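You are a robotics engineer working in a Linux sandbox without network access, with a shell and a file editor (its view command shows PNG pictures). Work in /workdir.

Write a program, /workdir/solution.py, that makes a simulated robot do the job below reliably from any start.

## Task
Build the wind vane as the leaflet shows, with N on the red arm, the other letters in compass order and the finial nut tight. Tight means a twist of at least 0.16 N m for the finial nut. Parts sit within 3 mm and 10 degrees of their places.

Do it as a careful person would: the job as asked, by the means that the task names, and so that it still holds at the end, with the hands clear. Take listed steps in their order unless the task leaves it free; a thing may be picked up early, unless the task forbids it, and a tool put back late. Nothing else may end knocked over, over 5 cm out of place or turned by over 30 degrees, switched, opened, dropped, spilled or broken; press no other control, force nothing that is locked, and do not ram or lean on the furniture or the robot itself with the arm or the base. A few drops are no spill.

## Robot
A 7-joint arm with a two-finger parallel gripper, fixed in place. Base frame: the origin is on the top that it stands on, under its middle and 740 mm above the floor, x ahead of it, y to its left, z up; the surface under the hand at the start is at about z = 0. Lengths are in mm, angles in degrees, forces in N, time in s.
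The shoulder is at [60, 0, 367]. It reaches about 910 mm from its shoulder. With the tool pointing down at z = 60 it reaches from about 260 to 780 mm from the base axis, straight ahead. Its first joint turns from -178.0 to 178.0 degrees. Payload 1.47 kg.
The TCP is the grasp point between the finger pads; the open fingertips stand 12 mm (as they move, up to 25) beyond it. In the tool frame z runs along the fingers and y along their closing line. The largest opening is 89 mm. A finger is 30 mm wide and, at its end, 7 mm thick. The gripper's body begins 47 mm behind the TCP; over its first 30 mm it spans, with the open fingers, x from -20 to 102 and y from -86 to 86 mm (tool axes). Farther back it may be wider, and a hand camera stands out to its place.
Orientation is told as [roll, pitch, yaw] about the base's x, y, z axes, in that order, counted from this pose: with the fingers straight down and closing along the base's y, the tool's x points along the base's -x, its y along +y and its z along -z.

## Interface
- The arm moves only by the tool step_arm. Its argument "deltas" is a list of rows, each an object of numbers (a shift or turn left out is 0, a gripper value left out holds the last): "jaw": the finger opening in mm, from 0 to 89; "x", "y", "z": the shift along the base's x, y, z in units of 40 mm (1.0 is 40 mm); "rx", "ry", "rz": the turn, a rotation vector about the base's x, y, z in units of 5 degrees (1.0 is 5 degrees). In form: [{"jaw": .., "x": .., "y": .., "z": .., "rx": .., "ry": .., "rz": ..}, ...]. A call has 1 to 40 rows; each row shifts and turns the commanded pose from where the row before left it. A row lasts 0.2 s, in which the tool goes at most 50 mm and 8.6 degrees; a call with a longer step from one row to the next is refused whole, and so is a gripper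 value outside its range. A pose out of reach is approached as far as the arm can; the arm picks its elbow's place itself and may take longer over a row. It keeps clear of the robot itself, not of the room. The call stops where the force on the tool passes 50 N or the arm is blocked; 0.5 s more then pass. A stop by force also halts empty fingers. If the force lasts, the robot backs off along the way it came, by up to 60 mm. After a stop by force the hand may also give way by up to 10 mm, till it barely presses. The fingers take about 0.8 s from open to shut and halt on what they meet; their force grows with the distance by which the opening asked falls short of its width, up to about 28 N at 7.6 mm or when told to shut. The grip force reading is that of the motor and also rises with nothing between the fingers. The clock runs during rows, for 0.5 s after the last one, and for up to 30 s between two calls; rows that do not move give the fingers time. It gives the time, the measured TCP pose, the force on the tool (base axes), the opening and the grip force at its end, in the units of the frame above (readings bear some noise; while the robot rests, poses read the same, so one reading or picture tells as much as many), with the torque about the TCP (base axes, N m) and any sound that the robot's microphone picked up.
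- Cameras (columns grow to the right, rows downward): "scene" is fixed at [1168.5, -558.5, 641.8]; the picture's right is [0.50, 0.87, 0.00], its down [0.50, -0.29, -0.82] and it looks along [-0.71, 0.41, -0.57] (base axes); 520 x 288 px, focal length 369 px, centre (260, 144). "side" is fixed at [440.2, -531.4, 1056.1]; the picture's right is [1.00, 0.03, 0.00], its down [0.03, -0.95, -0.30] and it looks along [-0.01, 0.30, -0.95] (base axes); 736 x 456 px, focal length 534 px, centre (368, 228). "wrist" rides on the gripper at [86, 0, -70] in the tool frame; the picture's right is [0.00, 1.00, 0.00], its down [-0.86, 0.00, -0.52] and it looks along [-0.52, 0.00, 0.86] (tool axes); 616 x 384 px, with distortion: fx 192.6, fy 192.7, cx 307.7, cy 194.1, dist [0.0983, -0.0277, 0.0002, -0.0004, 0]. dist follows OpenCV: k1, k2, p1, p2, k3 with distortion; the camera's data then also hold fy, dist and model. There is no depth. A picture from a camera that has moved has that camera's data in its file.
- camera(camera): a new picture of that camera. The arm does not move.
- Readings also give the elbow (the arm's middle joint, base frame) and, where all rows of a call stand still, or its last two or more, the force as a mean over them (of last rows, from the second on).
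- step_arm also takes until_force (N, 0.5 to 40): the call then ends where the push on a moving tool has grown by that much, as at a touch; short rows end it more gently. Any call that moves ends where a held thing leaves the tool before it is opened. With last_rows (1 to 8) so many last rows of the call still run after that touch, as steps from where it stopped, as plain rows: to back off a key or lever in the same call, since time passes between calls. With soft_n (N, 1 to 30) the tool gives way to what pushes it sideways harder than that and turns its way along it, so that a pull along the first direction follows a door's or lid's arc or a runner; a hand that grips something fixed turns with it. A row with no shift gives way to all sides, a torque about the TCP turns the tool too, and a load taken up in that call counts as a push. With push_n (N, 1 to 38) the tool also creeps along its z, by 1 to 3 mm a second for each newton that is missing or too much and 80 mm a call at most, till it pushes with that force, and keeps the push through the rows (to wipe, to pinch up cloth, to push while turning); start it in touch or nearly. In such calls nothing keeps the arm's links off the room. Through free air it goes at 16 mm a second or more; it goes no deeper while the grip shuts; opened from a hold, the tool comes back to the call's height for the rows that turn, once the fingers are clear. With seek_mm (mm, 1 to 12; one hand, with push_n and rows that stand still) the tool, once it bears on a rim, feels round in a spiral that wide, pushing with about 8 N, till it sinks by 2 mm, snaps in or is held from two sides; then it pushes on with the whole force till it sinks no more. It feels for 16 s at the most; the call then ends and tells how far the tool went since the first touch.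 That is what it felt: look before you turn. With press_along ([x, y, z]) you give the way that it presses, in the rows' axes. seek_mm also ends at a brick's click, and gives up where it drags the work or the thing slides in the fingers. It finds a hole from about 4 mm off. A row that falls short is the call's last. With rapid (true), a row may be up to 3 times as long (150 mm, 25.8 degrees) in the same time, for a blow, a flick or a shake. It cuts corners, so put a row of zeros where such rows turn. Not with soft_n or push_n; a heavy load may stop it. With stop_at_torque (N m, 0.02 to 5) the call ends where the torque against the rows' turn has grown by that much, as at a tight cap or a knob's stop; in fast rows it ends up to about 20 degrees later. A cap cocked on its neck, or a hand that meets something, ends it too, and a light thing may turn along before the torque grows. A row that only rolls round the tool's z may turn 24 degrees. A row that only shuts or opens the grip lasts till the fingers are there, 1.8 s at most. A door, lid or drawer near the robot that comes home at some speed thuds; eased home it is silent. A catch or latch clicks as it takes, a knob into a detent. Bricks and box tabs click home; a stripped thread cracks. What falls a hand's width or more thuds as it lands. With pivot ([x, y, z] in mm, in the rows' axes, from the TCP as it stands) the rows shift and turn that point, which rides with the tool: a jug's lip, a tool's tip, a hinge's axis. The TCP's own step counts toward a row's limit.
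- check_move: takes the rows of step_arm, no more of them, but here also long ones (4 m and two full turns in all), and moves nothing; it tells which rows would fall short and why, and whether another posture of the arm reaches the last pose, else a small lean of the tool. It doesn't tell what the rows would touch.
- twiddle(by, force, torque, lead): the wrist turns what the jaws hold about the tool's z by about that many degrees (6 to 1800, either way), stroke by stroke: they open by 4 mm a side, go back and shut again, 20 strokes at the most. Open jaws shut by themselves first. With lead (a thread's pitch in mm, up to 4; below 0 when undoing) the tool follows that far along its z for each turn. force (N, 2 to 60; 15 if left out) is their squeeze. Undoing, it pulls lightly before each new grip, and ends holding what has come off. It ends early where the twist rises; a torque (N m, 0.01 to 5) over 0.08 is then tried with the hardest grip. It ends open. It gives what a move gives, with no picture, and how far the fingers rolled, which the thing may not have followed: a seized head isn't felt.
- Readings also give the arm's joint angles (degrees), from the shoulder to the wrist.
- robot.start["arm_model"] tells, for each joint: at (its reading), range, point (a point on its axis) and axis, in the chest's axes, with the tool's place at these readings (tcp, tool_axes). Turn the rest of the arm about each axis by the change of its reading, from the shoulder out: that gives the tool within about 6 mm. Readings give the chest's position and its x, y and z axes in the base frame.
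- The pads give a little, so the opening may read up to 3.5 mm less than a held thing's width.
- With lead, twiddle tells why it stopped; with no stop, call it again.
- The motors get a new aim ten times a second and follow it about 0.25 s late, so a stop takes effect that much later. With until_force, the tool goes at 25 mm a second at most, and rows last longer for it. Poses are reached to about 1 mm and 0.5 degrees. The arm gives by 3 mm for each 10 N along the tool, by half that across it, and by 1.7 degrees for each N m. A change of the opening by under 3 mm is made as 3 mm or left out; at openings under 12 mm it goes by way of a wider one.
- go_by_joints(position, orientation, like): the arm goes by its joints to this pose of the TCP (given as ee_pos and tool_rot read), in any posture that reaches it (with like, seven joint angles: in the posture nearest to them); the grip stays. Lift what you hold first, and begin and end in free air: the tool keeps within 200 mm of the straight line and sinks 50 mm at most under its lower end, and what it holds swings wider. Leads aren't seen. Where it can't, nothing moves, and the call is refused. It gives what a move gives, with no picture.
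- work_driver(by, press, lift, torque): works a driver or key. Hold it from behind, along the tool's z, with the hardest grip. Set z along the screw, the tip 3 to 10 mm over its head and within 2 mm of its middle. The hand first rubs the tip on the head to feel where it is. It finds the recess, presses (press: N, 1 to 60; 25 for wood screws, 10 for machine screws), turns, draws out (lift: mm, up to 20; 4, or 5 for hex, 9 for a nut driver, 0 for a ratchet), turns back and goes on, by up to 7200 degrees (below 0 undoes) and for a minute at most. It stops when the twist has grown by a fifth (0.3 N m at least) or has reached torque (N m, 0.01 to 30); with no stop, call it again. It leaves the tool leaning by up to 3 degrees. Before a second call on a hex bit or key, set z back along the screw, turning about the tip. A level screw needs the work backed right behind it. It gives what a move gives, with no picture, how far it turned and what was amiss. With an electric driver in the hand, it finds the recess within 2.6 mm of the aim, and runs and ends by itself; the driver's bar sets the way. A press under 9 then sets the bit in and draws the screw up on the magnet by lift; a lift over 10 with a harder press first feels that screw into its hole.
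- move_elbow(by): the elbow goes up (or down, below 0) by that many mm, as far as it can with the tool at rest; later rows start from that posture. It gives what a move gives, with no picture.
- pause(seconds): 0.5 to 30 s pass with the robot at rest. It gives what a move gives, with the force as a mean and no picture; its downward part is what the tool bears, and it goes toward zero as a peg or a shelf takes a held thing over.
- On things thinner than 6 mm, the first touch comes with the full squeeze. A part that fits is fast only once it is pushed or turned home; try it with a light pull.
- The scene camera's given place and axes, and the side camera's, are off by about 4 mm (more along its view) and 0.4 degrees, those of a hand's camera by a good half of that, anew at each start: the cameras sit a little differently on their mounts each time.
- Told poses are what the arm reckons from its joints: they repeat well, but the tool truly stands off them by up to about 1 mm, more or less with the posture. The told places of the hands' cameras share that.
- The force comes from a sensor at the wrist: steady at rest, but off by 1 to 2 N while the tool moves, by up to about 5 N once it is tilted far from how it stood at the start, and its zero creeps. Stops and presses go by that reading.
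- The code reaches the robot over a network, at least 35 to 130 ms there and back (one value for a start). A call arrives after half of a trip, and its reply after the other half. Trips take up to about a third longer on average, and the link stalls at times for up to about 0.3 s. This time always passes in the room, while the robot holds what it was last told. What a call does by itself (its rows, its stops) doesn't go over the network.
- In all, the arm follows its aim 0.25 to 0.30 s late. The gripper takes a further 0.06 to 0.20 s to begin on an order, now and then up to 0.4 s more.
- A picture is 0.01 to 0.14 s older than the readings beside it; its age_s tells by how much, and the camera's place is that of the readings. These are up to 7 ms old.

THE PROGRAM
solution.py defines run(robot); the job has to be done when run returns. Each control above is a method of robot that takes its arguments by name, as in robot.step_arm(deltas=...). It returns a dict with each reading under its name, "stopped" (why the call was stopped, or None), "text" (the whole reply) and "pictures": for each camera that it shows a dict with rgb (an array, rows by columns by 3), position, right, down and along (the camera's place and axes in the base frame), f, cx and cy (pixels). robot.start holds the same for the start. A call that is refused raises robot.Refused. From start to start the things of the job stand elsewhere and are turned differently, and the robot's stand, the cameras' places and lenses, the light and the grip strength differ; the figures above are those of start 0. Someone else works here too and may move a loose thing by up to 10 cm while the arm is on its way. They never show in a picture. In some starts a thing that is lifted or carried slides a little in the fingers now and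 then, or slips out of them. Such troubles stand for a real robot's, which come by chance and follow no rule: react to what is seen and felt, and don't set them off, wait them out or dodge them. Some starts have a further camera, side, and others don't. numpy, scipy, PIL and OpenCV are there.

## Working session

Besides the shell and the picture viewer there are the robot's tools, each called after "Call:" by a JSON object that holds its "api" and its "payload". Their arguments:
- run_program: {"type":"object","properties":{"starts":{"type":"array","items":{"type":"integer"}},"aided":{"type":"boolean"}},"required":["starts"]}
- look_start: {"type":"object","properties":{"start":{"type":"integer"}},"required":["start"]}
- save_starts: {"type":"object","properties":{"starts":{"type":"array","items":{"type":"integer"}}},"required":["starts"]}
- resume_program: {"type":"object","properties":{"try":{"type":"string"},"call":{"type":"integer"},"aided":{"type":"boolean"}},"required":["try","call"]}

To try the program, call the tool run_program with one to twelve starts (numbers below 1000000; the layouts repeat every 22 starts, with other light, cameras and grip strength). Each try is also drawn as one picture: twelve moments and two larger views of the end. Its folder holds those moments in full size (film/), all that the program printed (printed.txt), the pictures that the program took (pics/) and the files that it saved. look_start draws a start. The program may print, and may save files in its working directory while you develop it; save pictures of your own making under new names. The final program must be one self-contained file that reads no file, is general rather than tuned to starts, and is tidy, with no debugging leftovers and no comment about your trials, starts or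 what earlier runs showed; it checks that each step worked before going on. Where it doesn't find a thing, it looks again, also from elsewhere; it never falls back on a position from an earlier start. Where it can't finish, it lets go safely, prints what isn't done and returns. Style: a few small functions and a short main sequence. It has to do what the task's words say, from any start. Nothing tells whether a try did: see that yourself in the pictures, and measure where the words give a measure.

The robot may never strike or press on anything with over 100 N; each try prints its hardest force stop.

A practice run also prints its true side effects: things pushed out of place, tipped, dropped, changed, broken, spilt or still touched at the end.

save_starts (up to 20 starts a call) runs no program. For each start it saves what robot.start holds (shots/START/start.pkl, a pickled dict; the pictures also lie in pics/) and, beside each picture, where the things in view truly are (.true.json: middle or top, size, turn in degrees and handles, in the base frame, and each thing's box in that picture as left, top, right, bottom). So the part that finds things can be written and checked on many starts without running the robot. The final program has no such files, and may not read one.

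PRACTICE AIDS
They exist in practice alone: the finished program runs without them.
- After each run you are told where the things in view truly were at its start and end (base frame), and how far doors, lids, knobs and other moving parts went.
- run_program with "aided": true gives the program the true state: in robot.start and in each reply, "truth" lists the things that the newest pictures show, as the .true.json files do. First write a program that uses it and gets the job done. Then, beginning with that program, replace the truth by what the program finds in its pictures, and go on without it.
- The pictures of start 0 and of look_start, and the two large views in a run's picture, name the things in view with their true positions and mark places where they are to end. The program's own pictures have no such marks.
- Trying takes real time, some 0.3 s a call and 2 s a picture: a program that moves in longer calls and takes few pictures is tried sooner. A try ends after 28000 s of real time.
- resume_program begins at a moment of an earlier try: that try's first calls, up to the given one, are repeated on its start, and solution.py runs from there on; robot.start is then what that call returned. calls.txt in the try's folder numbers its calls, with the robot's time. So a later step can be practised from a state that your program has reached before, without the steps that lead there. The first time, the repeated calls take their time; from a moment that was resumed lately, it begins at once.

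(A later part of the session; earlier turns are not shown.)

```bash
cd /workdir; cat src/60_scene.py src/70_steps.py src/90_run.py
```

```text
# ---------------------------------------------------------------- keeping track of the bench

ABOVE_ALL, ABOVE_PARTS, ABOVE_BENCH = 285, 110, 50
SHIFTED, NEARLY = (3, 3, 0.7, 0.1, 0.1, 2), (1.5, 1.5, 0.7, 1, 1, 3)
MOVABLE, BORNE_OUT = ('board', 'rest', *STEPS), 0.4


class Scene:
    """Where the things are, as the hand camera has seen them."""

    def __init__(self, arm):
        self.arm, self.things, self.seated, self.last_seen = arm, {'stand': pose()}, [], {}
        self.mount = inverse(arm.tool) @ camera_pose(arm.reply['pictures']['wrist'])
        self.calibration, self.surveyed = Calibration(), False

    def put(self, name, T):
        """Notes where a thing is; what is seated on it goes along."""
        for other in self.seated:
            if carrier(other) == name:
                self.put(other, T @ inverse(self.things[name]) @ self.things[other])
        self.things[name] = T
        self.last_seen.pop(name, None)

    def lose(self, name, near):
        self.things.pop(name, None)
        self.last_seen[name] = near * (1, 1, 0)
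        self.seated = [other for other in self.seated if other != name]
        for rider in [other for other in self.seated if carrier(other) == name]:
            self.lose(rider, near)

    def loose(self):
        return [name for name in STEPS if name not in self.seated]

    def missing(self):
        return [name for name in MOVABLE if name not in self.things]

    def picture(self):
        return View(self.arm.robot.camera(camera='wrist')['pictures']['wrist'], self.arm.reply, self.calibration)

    def look(self, targets, ways, distance, floor):
        """Pictures of some targets, each from its way, as far as the arm can get there."""
        space, views = Space(self.things), []
        for target, way in zip(*np.broadcast_arrays(targets, ways)):
            for tool in viewpoints(space, self.arm, self.mount, target, way, distance, floor)[:3]:
                with suppress(Trouble):
                    self.arm.travel(space, hand_balls(round(self.arm.opening)), tool, floor=floor)
                    views.append(self.picture())
                    break
        if not views:
            raise Trouble('the camera cannot get there')
        return views

    def look_round(self, target, distance, sides=(-100, 0, 100), floor=ABOVE_BENCH):
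        return self.look(target, spin(2, heading(-target) + np.array(sides)) @ (0.8 * X + Z), distance, floor)

    def look_over_bench(self):
        spots = [(x, y, 0) for y in (130, -120) for x in np.sign(y) * np.array([330, 110, -110, -330])]
        ways = [Z - 0.25 * np.sign(y) * Y for _, y, _ in spots]
        cross = self.things['cross']
        return self.look(apply(cross, np.array(spots)), ways @ cross[:3, :3].T, 250, ABOVE_PARTS)

    def refit(self, views, name, doubt, reach=4, axes=np.eye(3)):
        """Fits a thing to new pictures, and tells whether they bear it out."""
        T, share = fit(views, name, self.things[name], without(self.things, name), doubt, reach, axes)
        if share > BORNE_OUT:
            self.put(name, T)
        return share > BORNE_OUT

    def find_cross(self):
        """Looks down from high up, ever wider, till the cross is seen. Its red arm gives its y axis."""
        views = []
        for sides in ((-50, 0, 50), (25, -25), (-95, 95)):
            ways = spin(2, sides) @ X
            views += self.look(SHOULDER * X + 380 * ways, Z - 0.15 * ways, 400, ABOVE_ALL)
            found = search(views, ['cross'], {'stand': pose()}, patch(pose(), (0, 800), (-600, 600), 6), 5)
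            if found and found[0].score > (0.62 if len(views) < 6 else 0.5):
                turned = found[0].pose @ yawed([0, 90, 180, 270])
                arms = apply(turned, box((-9, 0, 9), range(50, 120, 5), [ARM_TOP]))
                self.put('cross', turned[votes(views, [evidence(view, ['red'], {}) for view in views], arms).argmax()])
                return views
        raise Trouble('the cross is not to be seen')

    def find_leaflet(self, views):
        """Tries every pose for the leaflet, which stands on an easel beyond the red arm."""
        maps = [evidence(view, COLOURS['leaflet'], {}) for view in views]
        spots = box(range(-300, 301, 15), range(200, 421, 10), [0])
        poses = self.things['cross'] @ pose(spots, spin(2, range(-45, 46, 5))[:, None])
        scores = np.ravel([likeness(views, maps, 'leaflet', row) for row in poses])
        likeliest = np.vstack(poses)[np.argsort(-scores)[:60:5]]
        self.put('easel', best(judged(views, maps, 'leaflet', T, {}, False) for T in likeliest).pose)

    def survey(self):
        """Finds the cross, the leaflet and the parts, and learns how the camera sits on the hand."""
        self.arm.move(shifted(self.arm.tool, max(ABOVE_ALL + 60 - self.arm.tool[2, 3], 0) * Z))
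        self.arm.jaws(0)
        self.things.update({f'walls {turn}': yawed(turn) @ pose(450 * X) for turn in (-45, 0, 45)})
        views = self.find_cross()
        cross = self.things['cross']
        self.things = {'stand': pose(), 'cross': cross, 'walls': cross}
        views += self.look(apply(cross, box((-120, 120), [300], [80])), cross[:3, :3] @ (Z - 0.6 * Y), 380, ABOVE_ALL)
        self.find_leaflet(views)
        views += self.look_over_bench()
        views += self.look_round(cross[:3, 3] + 40 * Z, 220, (-135, -45, 45, 135), ABOVE_PARTS)
        self.things['cross'], self.calibration = calibrate(views, 'cross', cross, self.things)
        self.arm.offsets = self.calibration.offsets
        self.arm.rest()
        for view in views:
            view.correct(self.calibration)
        self.put('easel', fit(views, 'leaflet', self.things['easel'], {}, UPRIGHT, 8)[0])
        self.things.update(discover(views, self.missing(), self.things, patch(cross, *BENCH)))
        self.surveyed = True

    def bare(self, views, name):
        """In what share of a thing's place the pictures show the bare bench."""
        points, bare = apply(self.things[name], marks(kind(name))), []
        for view in views:
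            mask = view.coloured(['teal', 'wood']) & ~grown(view.coloured(COLOURS[kind(name)]))
            bare += list(sample(np.float32(mask), view.project(points[view.sees(points, self.things)])[None])[0])
        return np.mean(bare) if len(bare) > 25 else 0

    def come_off(self, views, name):
        """Whether a seated part, which nothing on the mast holds down, is plainly missing from the pictures."""
        if name not in TABS and set(STEPS[STEPS.index(name) + 1:]) & set(HEIGHTS) & set(self.seated):
            return False
        T, others = self.things[name], without(self.things, name)
        shown = sum(len(view.outline(name, T, others)) for view in views)
        return shown > 100 and fit(views, name, T, others, NEARLY, 4)[1] < BORNE_OUT / 2

    def forget_moved(self, views):
        for name in MOVABLE:
            if name in self.things and self.bare(views, name) > 0.6:
                self.lose(name, middle_of(name, self.things[name]))

    def find_on_cross(self, name):
        """Looks whether a part has got onto its seat, or hangs on the mast above it."""
        top = entry(name) if name in HEIGHTS else 0
        heights = {0, *range(top, 0 if name == 'bearing' else max(top - 20, 0), -4)}
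        places = [shifted(seat, height * Z) for height in heights for seat in seats(self.things, name)[:3]]
        views = self.review(middle_of(name, shifted(places[0], top / 2 * Z)))
        maps = [evidence(view, COLOURS[kind(name)], self.things) for view in views]
        found = best(judged(views, maps, name, T, self.things, True) for T in places)
        if found.score > 0.6:
            self.put(name, found.pose)
        return name in self.things

    def find_again(self, name):
        """Searches for a thing round the place where it was last, and then all over the bench."""
        if name in self.last_seen:
            near = self.last_seen.pop(name)
            views = self.look_round(near, 260, floor=ABOVE_PARTS)
            self.forget_moved(views)
            self.things.update(discover(views, self.missing(), self.things, patch(pose(near), *[(-220, 220)] * 2), 1, 0.6))
        if name not in self.things:
            views = self.look_over_bench()
            self.forget_moved(views)
            self.things.update(discover(views, self.missing(), self.things, patch(self.things['cross'], *BENCH), 3))
        return name in self.things

    def best_guess(self, views, name):
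        """What lies about where a loose part was, and just how."""
        T, radius, others = self.things[name], bounds(name)[1] + 10, without(self.things, name)
        kin = {kind(other) for other in self.loose() if COLOURS[kind(other)] == COLOURS[kind(name)]}
        maps = [evidence(view, COLOURS[kind(name)], others) for view in views]
        guesses = search(views, sorted(kin), others, patch(pose(middle_of(name, T)), *[(-radius, radius)] * 2, 3), 1)
        return best(guesses + [judged(views, maps, kind(name), T, others, tumbled) for tumbled in (False, True)])

    def inspect(self, name):
        """Looks closely at a loose part, to learn just how it lies and whether its neighbours have moved."""
        middle = middle_of(name, self.things[name])
        views = self.look_round(middle, 150 + bounds(name)[1] / 3)
        score, part, T = self.best_guess(views, name)
        if score < 0.5:
            self.lose(name, middle)
            raise Trouble('it is not where it was')
        if part != kind(name):
            self.things.update({name: self.things[part]} if part in self.things else {}, **{part: T})
            raise Trouble(f'that was {part}')
        self.put(name, T)
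        self.forget_moved(views)
        for other in self.neighbours(name, 70):
            if overlap(name, T, other, self.things[other]):
                self.lose(other, middle)
            elif not self.refit(views, other, NEARLY):
                score, part, U = self.best_guess(views, other)
                if score > 0.6 and part == kind(other):
                    self.put(other, U)
        for other in set(self.last_seen) & set(self.missing()):
            self.find_again(other)

    def neighbours(self, name, within, T=None):
        """The loose parts near a part, or near a pose T of it, the nearest first."""
        gaps = {other: distance(self.things[name] if T is None else T, name, self.things[other], other)
                for other in self.loose() if other != name and other in self.things}
        return [other for other in sorted(gaps, key=gaps.get) if gaps[other] < within]

    def follow_cross(self):
        """Searches for the cross round the place where it stood."""
        cross = self.things['cross']
        views = self.look_round(cross[:3, 3], 330, floor=2 * ABOVE_PARTS)
        found = search(views, ['cross'], without(self.things, 'cross', *self.seated),
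                       patch(cross, (-220, 220), (-220, 220), 6), 2, heading(cross[:3, 0]) + np.arange(-40, 40))
        if found and found[0].score > 0.5:
            self.put('cross', found[0].pose)

    def follow_spin(self, views, name, riders):
        """Finds how far a part has turned on the mast, by its edges and by the colour of the riders that turn with it."""
        self.put(name, centred(self.things, name))
        T, others = self.things[name], without(self.things, name, *riders)
        maps = [evidence(view, COLOURS[kind(riders[0])], others) for view in views if riders]

        def colour(turned):
            return sum((likeness(views, maps, kind(rider), turned @ inverse(T) @ self.things[rider]) for rider in riders),
                       np.zeros(len(turned)))

        turned = T @ yawed(np.arange(-60, 60, 1.5) * (1 if name == 'hub' else 3))
        fits = [fit(views, name, U, without(self.things, name), (0.5, 0.5, 0.5, 0.3, 0.3, 4), 5)
                for U in (turned[colour(turned).argmax()], *turned[::8])]
        self.put(name, max(fits, key=lambda found: found[1] + 0.3 * colour(found[0][None])[0])[0])

    def follow_carrier(self, view, name, T, place):
        """Fits what is to carry the held part, which is at pose T, to one picture; a level one tells little of depth."""
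        sight = unit(place[:3, 3] - view.camera[:3, 3])
        axes, along = spin(2, heading(sight)), 0.1 + 0.9 * sight[2] ** 4
        self.things[name] = T
        moved = not self.refit([view], 'cross', (3 * along, *SHIFTED[1:]), 4, axes) and self.bare([view], 'cross') > 0.25
        if carrier(name) == 'hub':
            self.put('hub', centred(self.things, 'hub'))
            self.refit([view], 'hub', (0.7 * along, 0.7, 0.5, 0.3, 0.3, 5), 4, axes)
        del self.things[name]
        if moved:
            raise Trouble('the cross has moved')

    def review(self, target, sides=(-55, 55)):
        """Looks at what is built so far, which may have shifted or turned. Returns the pictures."""
        views = self.look_round(target, 170, sides)
        if not self.refit(views, 'cross', SHIFTED, 6):
            self.follow_cross()
        if 'hub' in self.seated:
            self.follow_spin(views, 'hub', [name for name in self.seated if carrier(name) == 'hub'])
        if 'vane' in self.seated:
            self.follow_spin(views, 'vane', ['vane'])
        for name in self.seated[::-1]:
            if self.come_off(views, name):
                self.lose(name, self.things[name][:3, 3])
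        self.forget_moved(views)
        return views

    def confirm(self, name, seat):
        """Looks whether a part has come to sit on its seat; from other sides too, if that is not plain."""
        self.things[name] = seat
        self.seated.append(name)
        for sides in ((-55, 55), (-125, 0, 125)):
            views = self.review(middle_of(name, seat), sides)
            if name in self.seated and self.refit(views, name, (2, 2, 3, 3, 3, 5), 5) and sits(self.things, name):
                return
        self.lose(name, seat[:3, 3])
        raise Trouble('it does not sit on its seat')

    def check_all(self):
        """Looks from high above and from all sides whether the parts are still on."""
        self.forget_moved(self.look_round(self.things['cross'][:3, 3] + 60 * Z, 260, (-135, -45, 45, 135), 2 * ABOVE_PARTS))


# ---------------------------------------------------------------- handling the parts

TOUCH = 1.6


def grip(scene, name, hold):
    """Shuts the jaws on a part. Returns the hold as it has turned out, and the poses that lift the part."""
    arm, lying = scene.arm, on_top(name, scene.things[name])
    path = pick_path(Space(without(scene.things, name)), name, hold, lying)
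    arm.jaws(hold.opening)
    arm.travel(Space(scene.things), hand_balls(hold.opening), *path)
    if not scene.refit([scene.picture()], name, NEARLY):
        raise Trouble('it is not where it was')
    above, tool, *lift = scene.things[name] @ inverse(lying) @ path
    if arm.move(backed(tool, 25), 10, until_force=6) or arm.move(tool, 5, until_force=6):
        arm.move(above)
        raise Trouble('the hand met something')
    arm.jaws(0)
    if not arm.holds(hold):
        arm.jaws(hold.opening)
        arm.move(above)
        raise Trouble('the jaws missed it')
    return hold._replace(tool=hold.tool @ pose((inverse(tool) @ arm.tool)[:3, 3] * (1, 0, 1))), lift


def pick(scene, name, hold):
    """Takes a part up, and returns the hold as it has turned out."""
    hold, lift = grip(scene, name, hold)
    del scene.things[name]
    for goal in lift:
        scene.arm.move(goal, 8, until_force=12)
    return hold


def carry(scene, name, plan, above):
    """Brings the held part to the loft above its place, which it first meets at that height."""
    arm, tool = scene.arm, plan.place @ plan.hold.tool
    loads = [load_balls(name, inverse(tool) @ shifted(plan.place, -sag * Z)) for sag in (0, SAG)]
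    if not arm.empty():
        arm.travel(Space(scene.things), np.vstack([hand_balls(plan.hold.width), *loads]), *place_path(tool, above + LOFT))
    if arm.empty():
        raise Trouble('it slipped out')


def seen_in_hand(scene, view, name, hold):
    """Guesses at the held part's pose in the tool's frame: first as it was gripped, and then slid, swung or turned."""
    tool, across = scene.arm.tool, scene.arm.tool[:3, 1]
    gripped, down = tool @ inverse(hold.tool), unit(across * across[2] - Z)
    sight = middle_of(name, gripped) - view.camera[:3, 3]
    maps = [evidence(view, COLOURS[kind(name)], scene.things)]

    def fitted(T, third, doubt, handicap, about=None):
        aside = unit(np.cross(across, third))
        axes = np.column_stack([aside, across, np.cross(aside, across)])
        T, share = fit([view], name, T, scene.things, doubt, 5, axes, about)
        return Guess(share + 0.4 * likeness([view], maps, kind(name), T[None])[0] - handicap, name, inverse(tool) @ T)

    guesses = [fitted(gripped, sight, (1.5, 0.5, 0.15, 1, 3, 1), 0)]
    for sag in range(3, SAG + 8, 3):
        guesses.append(fitted(shifted(gripped, sag * down), down, (0.3, 0.5, 3, 1, 0.7, 1), 0.05))
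    for sag, swing in product((0, 5, 10), (12, -12, 25, -25)):
        swung = shifted(tool, sag * down) @ pose(18 * Z, spin(1, swing)) @ pose(-18 * Z) @ inverse(hold.tool)
        guesses.append(fitted(swung, sight, (2, 0.5, 0.7, 1, 4, 1), 0.12))
    if kind(name) == 'scoop' and hold.width > 30 and unit(sight)[2] < -0.6:
        cup = apply(gripped, CUP_MIDDLE[None])[0]
        for turn in (0, -4, -8, -12, 4, 8):
            turned = twisted(gripped, np.r_[0, 0, 0, turn * gripped[:3, 2]], cup)
            guesses.append(fitted(turned, sight, (1, 0.5, 0.15, 0.3, 3, 4), 0, cup))
    return guesses


def lower(arm, goal, zero, rims, slack):
    """Feels the tool down to a goal, slowly at the rims (heights above it), and circles where the part catches.

    Tells whether the part got there but for the slack, or else out of the fingers."""
    circles = 2 * len(rims)
    for _ in range(80):
        miss, force = (goal - arm.tool)[:3, 3], arm.force - zero
        left, caught = -miss[2], force[2] > TOUCH
        if left < (slack if caught else 0.3) or arm.empty():
            return True
        if not caught:
            step = np.clip(min(left - rim - 2.5 for rim in (*rims, 0) if left > rim - 4), 0.9, 8)
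            aside = 0.7 * miss[:2] if left > max(rims) + 0.5 else 0.15 * force[:2]
            arm.nudge(*[np.r_[aside, -step] / 2] * 2)
        elif circles:
            arm.circle(1.7 - 0.6 * (circles % 2 == 0))
            circles -= 1
        else:
            break
    return False


def touch_down(arm, goal, within):
    """Lowers the tool to a goal, or till the held part touches, which it may do within some height above it."""
    lower(arm, goal, arm.rest(), np.arange(0, within + 1, 5), np.inf)


def sounded(arm, guesses, rim):
    """A picture tells poorly how far a part has slid down, so it is set on a rim. Returns its pose in the tool's frame."""
    arm.move(shifted(rim @ inverse(best(guesses).pose), 5 * Z), 4, until_force=6)
    depth = (arm.tool @ guesses[0].pose - rim)[2, 3] + 2
    touch_down(arm, shifted(arm.tool, -depth * Z), depth)
    misses = [(rim - arm.tool @ found.pose)[2, 3] - 0.5 for found in guesses]
    felt = [Guess(score - 0.04 * abs(miss), name, held @ pose(miss * (arm.tool @ held)[2, :3]))
            for (score, name, held), miss in zip(guesses, misses)]
    arm.nudge(2 * Z, 2 * Z)
    return best(felt).pose


def press(arm, goal, zero, most):
    """Pushes the tool down to a goal with at most that force. Once in touch, it gives way sideways."""
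    step = 0.8
    for _ in range(80):
        miss, force = (goal - arm.tool)[:3, 3], arm.force - zero
        if miss[2] > -0.2 or force[2] > most:
            break
        aside = 0.15 * force[:2] + 0.5 * miss[:2] * (norm(force) < TOUCH)
        arm.nudge(*[np.r_[aside, -step] / 2] * 2)
        left = (arm.tool - goal)[2, 3]
        step = np.clip(min(1.5 * (-miss[2] - left), left - 3), 0.9, 4)


def release(scene, name, hold, T):
    scene.arm.jaws(hold.opening)
    scene.things[name] = T
    scene.arm.move(backed(scene.arm.tool, HOVER), 10, until_force=8)


def set_down(scene, name, plan):
    """Lays the held part on the bench."""
    arm = scene.arm
    carry(scene, name, plan, 0)
    held = best(seen_in_hand(scene, scene.picture(), name, plan.hold)).pose
    tool = plan.place @ plan.hold.tool
    sag = apply(plan.place, surface(name))[:, 2].min() - apply(tool @ held, surface(name))[:, 2].min()
    touch_down(arm, shifted(tool, min(sag, 0) * Z), abs(sag) + 5)
    release(scene, name, plan.hold, on_top(name, arm.tool @ held))


def line_up(scene, name, plan, above):
    """Brings the held part just above its place, by one picture of both. Returns the place and the tool's pose there."""
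    arm, on_carrier = scene.arm, inverse(scene.things[carrier(name)]) @ plan.place
    carry(scene, name, plan, above)
    view = scene.picture()
    guesses = seen_in_hand(scene, view, name, plan.hold)
    held = best(guesses).pose
    scene.follow_carrier(view, name, arm.tool @ held, plan.place)
    place = scene.things[carrier(name)] @ on_carrier
    if (place @ inverse(held) - place @ plan.hold.tool)[2, 3] > 3:
        held = sounded(arm, guesses, place @ pose((0, 5, above)))
    goal = place @ inverse(held)
    if not arm.holds(plan.hold) or Space(scene.things).room(goal, hand_balls(plan.hold.width)) < -1:
        raise Trouble('it has slid too far in the hand')
    arm.move(shifted(goal, (above + 5) * Z), 4, until_force=6)
    return place, goal


def feel_on(scene, name, plan, rims, slack, beyond=0):
    """Lowers the held part to its place, which it returns. Where it stays on the rim, it is tried a little aside and looked at anew."""
    arm = scene.arm
    for turns in ((0, 1, 2), (0, 3, 4), (5, 6, 7)):
        place, goal = line_up(scene, name, plan, rims[0])
        plan, zero = plan._replace(place=place), arm.rest()
        for turn in turns:
            aim = shifted(goal, 1.2 * np.sqrt(turn) * spin(2, 137.5 * turn) @ X)
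            if turn and (arm.tool - goal)[2, 3] > rims[0] - 2:
                arm.move(shifted(aim, (rims[0] + 4) * Z), 2, until_force=6)
            if lower(arm, shifted(aim, -beyond * Z), zero, np.add(rims, beyond), slack + beyond):
                return place
            arm.nudge(2 * Z, 2 * Z)
        arm.move(shifted(goal, (rims[0] + LOFT) * Z), 4)
    raise Trouble('it does not go on')


def turn_hub(scene, hold):
    """Turns the hub, which spins freely, by the scoop in the hand to stand as in the leaflet. Returns the motion."""
    arm, hub, start = scene.arm, scene.things['hub'], scene.arm.tool
    stray = min(turn_between(hub, seats(scene.things, 'hub'))[:, 2], key=abs)
    end = hub @ yawed(stray) @ inverse(hub) @ start
    fixed = without(scene.things, 'hub', *[name for name in STEPS if carrier(name) == 'hub'])
    if abs(stray) > 3 and not arm.empty() and passable(Space(fixed), hold, (start, end, backed(end, HOVER))):
        arm.orbit(hub[:3, 3], stray)
        scene.put('hub', hub @ yawed(turn_between(start, arm.tool)[2]))
    return scene.things['hub'] @ inverse(hub)


def slide_on(scene, name, plan):
    """Slides the held part onto its tab, its peg or the mast, and lets go."""
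    above = entry(name)
    place = feel_on(scene, name, plan, [above, above - THREAD] if name in HEIGHTS else [above], 6)
    if carrier(name) == 'hub':
        place = turn_hub(scene, plan.hold) @ place
    release(scene, name, plan.hold, place)
    scene.confirm(name, place)


def fork(mast, yaw, tilt, height):
    """The tool's pose with its fingers on both sides of the mast and their lowest corners at a height."""
    R = spin(2, yaw) @ DOWN @ spin(1, tilt)
    return pose((*mast[:2], height + 3.5) - R @ (-12.5 * np.sign(R[2, 0]) * (tilt != 0), 0, tip(FORK) - 3.5), R)


def fork_path(scene):
    """Tool poses for pushing the bearing down: flat as far as the mast's tip allows, and tilted for the rest."""
    space, mast, foot = Space(without(scene.things, 'bearing')), scene.things['cross'][:3, 3], MAST_FOOT + 10
    paths = [[fork(mast, yaw, *stage) for stage in ((0, MAST_TOP + 22), (0, foot + 24), (0, foot + 29),
                                                    (tilt, foot + 29), (tilt, foot - 2))]
             for yaw in range(0, 360, 20) for tilt in (40, -40)]
    paths = [path for path in paths if space.room(np.array(path), hand_balls(FORK)).min() > 1]
    costs = [min(space.ways(*path)[1], default=np.inf) + 0.1 * gap(path[0], scene.arm.tool)[1] + pose_cost(path[-1], FORK)
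             for path in paths]
    if min(costs, default=np.inf) == np.inf:
        raise Trouble('no room to press it down')
    return paths[np.argmin(costs)]


def press_bearing(scene):
    """Pushes the bearing down the mast with the fingertips."""
    arm, path = scene.arm, fork_path(scene)
    arm.jaws(FORK)
    arm.travel(Space(scene.things), hand_balls(FORK), *path)
    for start, goal in (path[:2], path[3:]):
        arm.move(start, 10)
        press(arm, goal, arm.rest(), 41)
        left = (arm.tool - goal)[2, 3]
        arm.nudge(*[3 * Z] * 5)
        if left > 5:
            break
    arm.jaws(30)
    arm.move(backed(arm.tool, HOVER), 10, until_force=8)
    scene.confirm('bearing', seats(scene.things, 'bearing')[0])


def fit_bearing(scene, name, plan):
    """Starts the tight bearing on the mast, and then presses it home."""
    arm = scene.arm
    place, goal = line_up(scene, name, plan, 3)
    zero, goal = arm.rest(), shifted(goal, -2 * Z)
    for radius in (1, 1.7, 2.4):
        press(arm, goal, zero, 3.5)
        arm.circle(radius)
    press(arm, shifted(goal, -3 * Z), zero, 14)
    release(scene, name, plan.hold, place)
    press_bearing(scene)


def tighten_nut(scene, hold):
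    """Turns the gripped nut tight. After each turn the pads are set so low that they cover it all the way down."""
    arm, seat = scene.arm, seats(scene.things, 'nut')[0]
    low = (*arm.tool[:2, 3], seat[2, 3] + 3 + tip(hold.width))
    for _ in range(10):
        stop = arm.note(arm.robot.twiddle(by=360, force=15, torque=NUT_TORQUE, lead=NUT_LEAD)) or ''
        if 'torque asked for' in stop or arm.empty():
            break
        arm.move(pose(low, spin(2, heading(-arm.tool[:3, 0])) @ DOWN), 3, until_force=6)
    release(scene, 'nut', hold, seat)
    if 'torque asked for' not in stop:
        scene.lose('nut', seat[:3, 3])
        raise Trouble('it does not get tight')
    scene.confirm('nut', seat)


def screw_on_nut(scene, name, plan):
    """Sets the nut on the thread and turns it tight."""
    feel_on(scene, name, plan, [3], 1.2, beyond=2)
    if not scene.arm.holds(plan.hold):
        raise Trouble('it slipped out')
    tighten_nut(scene, plan.hold)


# ---------------------------------------------------------------- the job

def let_go(scene, name, hold, lying):
    """Frees the hand of a part: on a clear spot of the bench, or else on whatever is under it."""
    arm = scene.arm
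    for _ in range(2):
        with suppress(Trouble):
            arm.rest()
            if not arm.empty() and (plan := parking_plan(scene.things, name, hold, lying)):
                return set_down(scene, name, plan)
    if not arm.empty():
        arm.move(shifted(arm.tool, -arm.tool[2, 3] * Z), 4, until_force=4)
        release(scene, name, hold, arm.tool)
    scene.lose(name, arm.tool[:3, 3])


def handle(scene, name, plan, finish):
    """Picks a part and has finish bring it to its place. Where that fails, the hand is freed."""
    lying = scene.things[name]
    plan = plan._replace(hold=pick(scene, name, plan.hold))
    try:
        finish(scene, name, plan)
    except Trouble:
        if name not in (*scene.things, *scene.last_seen):
            let_go(scene, name, plan.hold, lying)
        scene.review(scene.things['cross'][:3, 3] + 60 * Z)
        raise


def advance(scene, name):
    """Seats a part, or else makes that easier: by clearing its seat, laying it anew or moving a neighbour."""
    if not (name in scene.things or scene.find_on_cross(name) or scene.find_again(name)):
        raise Trouble('it is not to be seen')
    scene.inspect(name)
    if name != 'nut' and sits(scene.things, name):
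        return scene.confirm(name, scene.things[name])
    if name == 'bearing' and on_mast(scene.things, name):
        return press_bearing(scene)
    blockers = scene.neighbours(name, 6, seats(scene.things, name)[0])
    if not blockers and (plan := direct_plan(scene.things, name)):
        if name == 'nut' and on_mast(scene.things, name):
            return tighten_nut(scene, grip(scene, name, plan.hold)[0])
        return handle(scene, name, plan, {'bearing': fit_bearing, 'nut': screw_on_nut}.get(name, slide_on))
    moves = [(other, None) for other in blockers] or [
        (name, direct_plan), (name, staging_plan), *[(other, None) for other in (*scene.neighbours(name, 60), name)]]
    for mover, onward in moves:
        if mover != name:
            scene.inspect(mover)
        if plan := staging_plan(scene.things, mover, onward):
            return handle(scene, mover, plan, set_down)
    raise Trouble('the hand cannot get at it')


def run(robot):
    scene, tries = Scene(Arm(robot)), Counter()
    while scene.loose() and tries[name := scene.loose()[0]] < 15:
        tries[name] += 1
        try:
            if not scene.surveyed:
                scene.survey()
            advance(scene, name)
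            if not scene.loose():
                scene.check_all()
        except Trouble as trouble:
            print(f'{name}: {trouble}')
    print('Not done: ' + ', '.join(scene.loose()) if scene.loose() else 'The wind vane is built.')
```

```bash
cd /workdir && cat dev/tumbled.py; cat dev/wrap.py; cat dev/smoke.py; ls runs | tail -20
```

```text
# best_guess on the close and mid pictures of tumbled parts
exec(open('/workdir/dev/replay.py').read())
import re
np.set_printoptions(precision=1,suppress=True,linewidth=200)
def shots(runs):
    for run in runs:
        R=Run(run)
        for m in re.finditer(r'SHOT (\w+) (\d+) views\[(.*?)\] views\[(.*?)\]',open(R.dir+'/log.txt').read()):
            yield R,run,m.group(1),int(m.group(2)),*[[int(x) for x in m.group(k).split(',')] for k in (3,4)]
def true_of(R,ns,name):
    for n in ns:
        for t in R.by[n]['truth'] or []:
            if name in true_poses([t]): return t
if __name__=='__main__':
  if len(sys.argv)>2: exec(open(sys.argv[2]).read())
  for R,run,name,tilt,near,mid in shots(['038_start'+x for x in sys.argv[1].split(',')]):
    t=true_of(R,near+mid,name); out=[]
    st=R.by[near[0]]; sc=Scene.__new__(Scene); sc.things=dict(st['things']); sc.seated=[]
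    for ns in (near,mid):
        views=[R.view(n) for n in ns]; others=without(sc.things,name)
        g=sc.best_guess(views,name) if ns is near else search(views,[name],others,patch(pose(middle_of(name,sc.things[name])),(-80,80),(-80,80)),1)[0]
        maps=[evidence(v,COLOURS[name],others) for v in views]
        P=apply(g.pose,np.vstack(PIECES[name])); 
        out.append('%s %.2f (col %.2f) tilt %3.0f low %4.1f err %.1f'%(g.name,g.score,likeness(views,maps,name,g.pose[None])[0],np.degrees(np.arccos(g.pose[2,2].clip(-1,1))),P[:,2].min(),norm(middle_of(name,g.pose)-t['centre']) if t else -1))
    print(run[9:],near[0],name,'true tilt',t and t.get('tilt'),'|',*out,flush=True)


# ======================== dev logging ========================
import pickle, time, functools, traceback, sys
LOG = open('log.txt', 'w')
np.set_printoptions(precision=1, suppress=True, linewidth=220)
DEV = dict(depth=0, truth={}, arm=None, scene=None, pics=0, states=[])
def log(*a): print('%5.0f %s' % (DEV['arm'].reply['clock'] if DEV['arm'] else 0, ' ' * DEV['depth']), *a, file=LOG, flush=True)
def brief(a):
    if isinstance(a, (str, int, float, bool)) or a is None: return str(a)
    if isinstance(a, Plan): return 'Plan(%s lean %.0f at %s up %s)' % (brief(a.hold), lean(a.place @ a.hold.tool), a.place[:3, 3], a.place[2, :3])
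    if isinstance(a, Hold): return 'Hold(w%.0f c%.0f skew%.0f)' % (a.width, a.cost, gap(a.aim, a.tool)[1])
    if isinstance(a, np.bool_): return str(a)
    if isinstance(a, list) and a and isinstance(a[0], View): return 'views%s' % [v.n for v in a]
    if isinstance(a, list) and a and isinstance(a[0], Guess): return ' '.join('%s %.2f %s' % (g.name, g.score, against(g.name, g.pose)) for g in a[:3])
    return ''
def against(name, T):
    th = true_poses(DEV['truth'].values())
    ks = [k for k in th if kind(k) == kind(name)]
    if not ks: return '?'
    k = min(ks, key=lambda k: norm(middle_of(k, th[k]) - middle_of(k, T)))
    d = middle_of(k, T) - middle_of(k, th[k]); a = turn_between(th[k], T)
    if kind(k) in ('bearing', 'cover', 'nut'): a = np.degrees(np.arccos(T[2, 2].clip(-1, 1)))
    elif kind(k) == 'hub': a = np.array([np.degrees(np.arccos(T[2, 2].clip(-1, 1))), (heading(T[:3, 0]) - heading(th[k][:3, 0]) + 60) % 120 - 60])
    return 'err%s%s' % (d, np.round(a))
def traced(owner, name, quiet=False):
    f = getattr(owner, name) if not isinstance(owner, dict) else owner[name]
    @functools.wraps(f)
    def g(*a, **k):
        if not quiet: log(name, *filter(None, map(brief, a)))
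        DEV['depth'] += 1; t = time.process_time()
        try: r = f(*a, **k)
        except Trouble as e:
            DEV['depth'] -= 1; log('!!', name, e); raise
        DEV['depth'] -= 1; t = time.process_time() - t
        if brief(r) not in ('', 'None') or name.endswith('plan') or t > 15 and quiet: log('->', name, brief(r), '%.0fs' % t)
        return r
    if isinstance(owner, dict): owner[name] = g
    else: setattr(owner, name, g)
for _n in 'advance grip carry set_down slide_on fit_bearing screw_on_nut tighten_nut press_bearing direct_plan staging_plan parking_plan let_go release lower press turn_hub sounded'.split(): traced(globals(), _n)
for _n in ('search', 'route'): traced(globals(), _n, True)
for _n in 'survey find_on_cross find_again inspect confirm lose follow_cross'.split(): traced(Scene, _n)
traced(Scene, 'look', True); traced(Arm, 'travel', True)
_note, _init, _fit, _discover, _advance, _run, _nudge, _line_up, _jaws, _seen = Arm.note, Scene.__init__, fit, discover, advance, run, Arm.nudge, line_up, Arm.jaws, seen_in_hand
def note(self, reply):
    r = _note(self, reply); DEV['arm'] = self
    if r: log('STOP', r[:150], self.tool[:3, 3], self.force, self.opening)
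    if 'fingers rolled' in reply: log('twiddle', reply['fingers rolled'], self.tool[:3, 3], self.force)
    return r
Arm.note = note
_hop = Arm.hop
def hop(self, q):
    q0, t0 = self.joints, self.reply['clock']
    ok = _hop(self, q)
    if not ok and self.joints is q0: log('HOP refused', q0, q)
    elif not ok or self.reply['clock'] - t0 > 35: log('HOP', ok, '%.1fs' % (self.reply['clock'] - t0), q0, q, self.joints)
    return ok
Arm.hop = hop
def nudge(self, *shifts):
    r = _nudge(self, *shifts); log('.', 'circle %.1f' % norm(shifts[0]) if len(shifts) > 8 else np.sum(shifts, 0), self.tool[:3, 3], 'F', self.force, self.opening); return r
Arm.nudge = nudge
def jaws(self, o):
    r = _jaws(self, o)
    if o == 0: log('shut', self.opening, 'F', self.force, 'lean %.0f' % lean(self.tool))
    return r
Arm.jaws = jaws
def take_truth(reply):
    new = reply.get('truth') or []
    for t in new:
        key = t['name']
        if key == 'wind scoop':
            old = [k for k, u in DEV['truth'].items() if u['name'] == key]
            near = [k for k in old if norm(np.subtract(DEV['truth'][k]['centre'], t['centre'])) < 12]
            key = near[0] if near else 'scoop%d' % len(old)
        DEV['truth'][key] = t
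def picture(self):
    reply = self.arm.robot.camera(camera='wrist'); take_truth(reply)
    view = View(reply['pictures']['wrist'], self.arm.reply, self.calibration)
    DEV['pics'] += 1; view.n = DEV['pics']
    DEV['states'].append(dict(n=view.n, clock=self.arm.reply['clock'], position=reply['pictures']['wrist']['position'], tool=self.arm.tool, joints=self.arm.joints, opening=self.arm.opening, cal=tuple(self.calibration),
                              readings={k: self.arm.reply[k] for k in ('ee_pos', 'tool_rot', 'joint angles', 'gripper_width')},
                              things=dict(self.things), seated=list(self.seated), truth=reply.get('truth')))
    return view
Scene.picture = picture
def fit(views, name, T, things, doubt, reach, *a):
    U, share = _fit(views, name, T, things, doubt, reach, *a)
    if sys._getframe(1).f_code.co_name not in ('judged', '<genexpr>', '<listcomp>', 'follow_spin', 'fitted') and (sys._getframe(1).f_code.co_name != 'come_off' or share < .36):
        log('fit', name, [v.n for v in views], 'share %.2f' % share, 'moved', middle_of(name, U) - middle_of(name, T), turn_between(T, U), against(name, U))
    return U, share
def seen_in_hand(scene, view, name, hold):
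    guesses = _seen(scene, view, name, hold); held = best(guesses).pose; tool = scene.arm.tool; DEV['states'][-1].update(hold=tuple(hold), held=name)
    log('INHAND', name, view.n, 'lean %.0f camup %.1f' % (lean(tool), tool[2, 0]), 'nominal', against(name, tool @ inverse(hold.tool)), 'used', against(name, tool @ held), 'w', scene.arm.opening)
    return guesses
_sounded = sounded
def sounded(arm, guesses, rim):
    held = _sounded(arm, guesses, rim); log('FELT', 'nominal', (arm.tool @ guesses[0].pose)[:3, 3] - (arm.tool @ held)[:3, 3], 'seen', (arm.tool @ best(guesses).pose)[:3, 3] - (arm.tool @ held)[:3, 3]); return held
_spin = Scene.follow_spin
def follow_spin(self, views, name, riders):
    T = self.things[name]; _spin(self, views, name, riders)
    log('spin', name, turn_between(T, self.things[name]), against(name, self.things[name]), 'yaw on cross %.0f' % heading((inverse(self.things['cross']) @ self.things[name])[:3, 0]))
Scene.follow_spin = follow_spin
def discover(*a, **k):
    found = _discover(*a, **k); log('discovered', *['%s %s |' % (n, against(n, T)) for n, T in found.items()]); return found
_cal = calibrate
def calibrate(views, *a):
    r = _cal(views, *a); log('CAL', against('cross', r[0]), np.round(r[1][0] * 10), r[1][1][:3, 3], turn_between(pose(), r[1][1]), 'clarity %.2f' % r[1][2]); return r
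def advance(scene, name):
    DEV['scene'] = scene
    DEV['states'].append(dict(n=None, clock=scene.arm.reply['clock'], name=name, joints=scene.arm.joints, cal=tuple(scene.calibration), things=dict(scene.things), seated=list(scene.seated), last_seen=dict(scene.last_seen), mount=scene.mount))
    try: return _advance(scene, name)
    finally: pickle.dump(DEV['states'], open('states.pkl', 'wb'))
def run(robot):
    t = time.process_time()
    try: _run(robot)
    except Exception: log(traceback.format_exc()); print(traceback.format_exc()[-400:])
    pickle.dump(DEV['states'], open('states.pkl', 'wb'))
    log('END cpu %.0f' % (time.process_time() - t))
# runs the start of solution.py against a kinematic stand-in that replays pictures; only catches plain errors
import pickle,sys,os; os.chdir('/tmp')
exec(open('/workdir/solution.py').read())
class Bot:
    class Refused(Exception): pass
    def __init__(s): s.start=pickle.load(open('/workdir/shots/0/start.pkl','rb')); s.r=dict(s.start,stopped=None); s.n=0; s.start['stopped']=None
    def step_arm(s,**k): return s.r
    def go_by_joints(s,position,orientation,like):
        s.n+=1
        if s.n>40: raise SystemExit('smoke ok')
        s.r=dict(s.r,ee_pos=position,tool_rot=orientation,**{'joint angles':like}); return s.r
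    def camera(s,camera): return s.start
run(Bot())
034_start59
034_start61
034_start63
035_start61
036_start66
036_start67
036_start68
036_start69
036_start74
036_start85
036_start86
036_start87
037_start67
037_start72
037_start73
037_start76
038_start67
038_start72
038_start73
038_start76
```

```bash
cd /workdir && (OMP_NUM_THREADS=1 timeout 550 python dev/tumbled.py 72,73 > /tmp/t1.txt 2>&1 & OMP_NUM_THREADS=1 timeout 550 python dev/tumbled.py 67,76 > /tmp/t2.txt 2>&1; wait); cat /tmp/t1.txt /tmp/t2.txt; cat dev/replay.py
```

```text
72 22 cover true tilt 125 | cover 0.59 (col 0.34) tilt 124 low -0.7 err 1.2 cover 0.55 (col 0.23) tilt 125 low  0.2 err 1.2
72 33 cover true tilt None | cover 0.78 (col 0.51) tilt 179 low -1.0 err -1.0 cover 0.76 (col 0.42) tilt 178 low -1.4 err -1.0
72 44 cover true tilt 124 | cover 0.65 (col 0.47) tilt 123 low -1.0 err 1.5 cover 0.68 (col 0.41) tilt 122 low -1.5 err 1.8
72 55 hub true tilt 90 | hub 0.53 (col 0.41) tilt  90 low -1.5 err 1.1 hub 0.50 (col 0.38) tilt  90 low -2.1 err 1.7
72 70 hub true tilt 90 | hub 0.59 (col 0.46) tilt  90 low -1.3 err 1.2 hub 0.65 (col 0.57) tilt  91 low -1.5 err 1.0
72 81 nut true tilt 90 | nut 0.89 (col 0.84) tilt  89 low -0.2 err 1.2 nut 0.80 (col 0.81) tilt  89 low  0.1 err 1.2
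72 92 E true tilt 100 | E 0.94 (col 0.87) tilt 100 low  0.2 err 1.3 E 0.90 (col 0.88) tilt  99 low  0.2 err 1.3
73 23 cover true tilt 125 | cover 0.57 (col 0.25) tilt 124 low -0.2 err 0.4 cover 0.71 (col 0.50) tilt 125 low -0.4 err 0.3
73 34 cover true tilt None | cover 0.88 (col 0.82) tilt 180 low -0.6 err -1.0 cover 0.91 (col 0.80) tilt 178 low -0.9 err -1.0
73 45 cover true tilt 125 | cover 0.74 (col 0.46) tilt 125 low -0.6 err 0.6 cover 0.65 (col 0.44) tilt 125 low -0.5 err 0.5
73 56 hub true tilt 90 | hub 0.19 (col -0.06) tilt  89 low -0.7 err 5.2 hub 0.27 (col 0.19) tilt 104 low -0.5 err 8.5
73 98 E true tilt 100 | E 0.97 (col 0.82) tilt  99 low -0.3 err 0.8 E 0.84 (col 0.78) tilt 100 low -0.4 err 1.1
67 22 cover true tilt 125 | cover 0.75 (col 0.59) tilt 124 low -0.8 err 0.7 cover 0.71 (col 0.49) tilt 125 low -0.8 err 0.6
67 33 cover true tilt 180 | cover 0.76 (col 0.49) tilt 178 low -0.7 err 1.1 cover 0.81 (col 0.56) tilt 180 low -0.7 err 1.5
67 44 cover true tilt 125 | cover 0.70 (col 0.42) tilt 125 low -0.0 err 1.6 cover 0.70 (col 0.36) tilt 124 low -0.6 err 1.7
67 55 hub true tilt 90 | hub 0.59 (col 0.72) tilt  91 low -1.5 err 1.7 hub 0.61 (col 0.56) tilt  91 low -1.7 err 1.7
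67 66 hub true tilt 180 | hub 0.83 (col 0.81) tilt 180 low -1.0 err 1.1 hub 0.62 (col 0.78) tilt   0 low 12.4 err 12.7
67 77 hub true tilt 90 | hub 0.62 (col 0.58) tilt  90 low -1.4 err 0.7 hub 0.63 (col 0.61) tilt  90 low -1.3 err 1.0
67 88 nut true tilt 90 | nut 0.84 (col 0.84) tilt  89 low -0.9 err 1.2 nut 0.78 (col 0.77) tilt  89 low -1.2 err 1.1
67 99 E true tilt 100 | E 0.94 (col 0.84) tilt 100 low -0.3 err 0.8 E 0.99 (col 0.86) tilt 100 low -0.3 err 0.7
76 22 cover true tilt 124 | cover 0.73 (col 0.60) tilt 124 low -0.5 err 1.0 cover 0.74 (col 0.65) tilt 123 low -0.6 err 0.9
76 33 cover true tilt 180 | cover 0.83 (col 0.78) tilt 179 low -0.7 err 0.7 cover 0.87 (col 0.81) tilt 179 low -1.1 err 1.1
76 44 cover true tilt 125 | cover 0.67 (col 0.54) tilt 124 low -0.9 err 0.8 cover 0.63 (col 0.40) tilt 124 low -0.1 err 0.9
76 62 hub true tilt 90 | hub 0.64 (col 0.62) tilt  89 low -1.0 err 0.5 hub 0.59 (col 0.56) tilt  89 low -0.3 err 1.1
76 73 nut true tilt 90 | nut 0.92 (col 0.88) tilt  88 low -0.6 err 0.2 nut 0.81 (col 0.82) tilt  89 low -0.2 err 0.6
76 84 E true tilt 100 | E 1.04 (col 0.91) tilt 100 low  0.1 err 0.5 E 0.99 (col 0.93) tilt  99 low  0.4 err 1.1
exec(open('/workdir/dev/data.py').read())
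import os
class Run:
    def __init__(s,name):
        s.dir=f'/workdir/runs/{name}'; s.states=pickle.load(open(s.dir+'/states.pkl','rb'))
        for x in s.states:
            if 'leaflet' in x['things']: x['things']['easel']=x['things'].pop('leaflet')
        s.by={x['n']:x for x in s.states if x['n']}
        s.files=sorted(glob.glob(s.dir+'/pics/*_wrist.json'),key=lambda f:int(os.path.basename(f).split('_')[0]))[1:]
        s.cal=Calibration(*s.states[-1]['cal']) if 'cal' in s.states[-1] else Calibration(error=s.states[-1]['error'])
    def view(s,n):
        st=s.by[n]; f=s.files[n-1]; p=json.load(open(f))
        assert norm(np.subtract(p['position'],st['position']))<.2,(p['position'],st['position'])
        p['rgb']=np.ascontiguousarray(cv2.imread(f[:-4]+'png')[:,:,::-1])
        rd=st.get('readings') or {'ee_pos':st['tool'][:3,3],'tool_rot':Rotation.from_matrix(st['tool'][:3,:3]@DOWN).as_euler('xyz',degrees=True),'joint angles':st['joints'],'gripper_width':st['opening']}
        v=View(p,rd,s.cal); v.n=n; return v
    def recal(s):
        first=[x for x in s.states if not x['n']][0]; N=max(x['n'] for x in s.states if x['n'] and x['clock']<=first['clock'])
        s.cal=Calibration()
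        T,s.cal=calibrate([s.view(n) for n in range(1,N+1)],'cross',s.by[N]['things']['cross'],s.by[N]['things']); return N,T
    def truth(s,n): return true_poses(s.by[n]['truth'] or [])
    def full(s,n,names=None,scale=.7):
        v=s.view(n); im=np.uint8(255*(v.rgb/255)**.75); th=s.by[n]['things']
        for k,T in th.items():
            if names and k in names:
                for p in v.project(apply(T,v.outline(k,T,th)[:,0])): cv2.circle(im,tuple((p*16).astype(int).tolist()),10,(255,0,255),-1,cv2.LINE_AA,4)
        return cv2.resize(im,None,fx=scale,fy=scale,interpolation=cv2.INTER_AREA)
    def at(s,clock): return [x for x in s.states if not x['n'] and x['clock']<=clock+1][-1]
```

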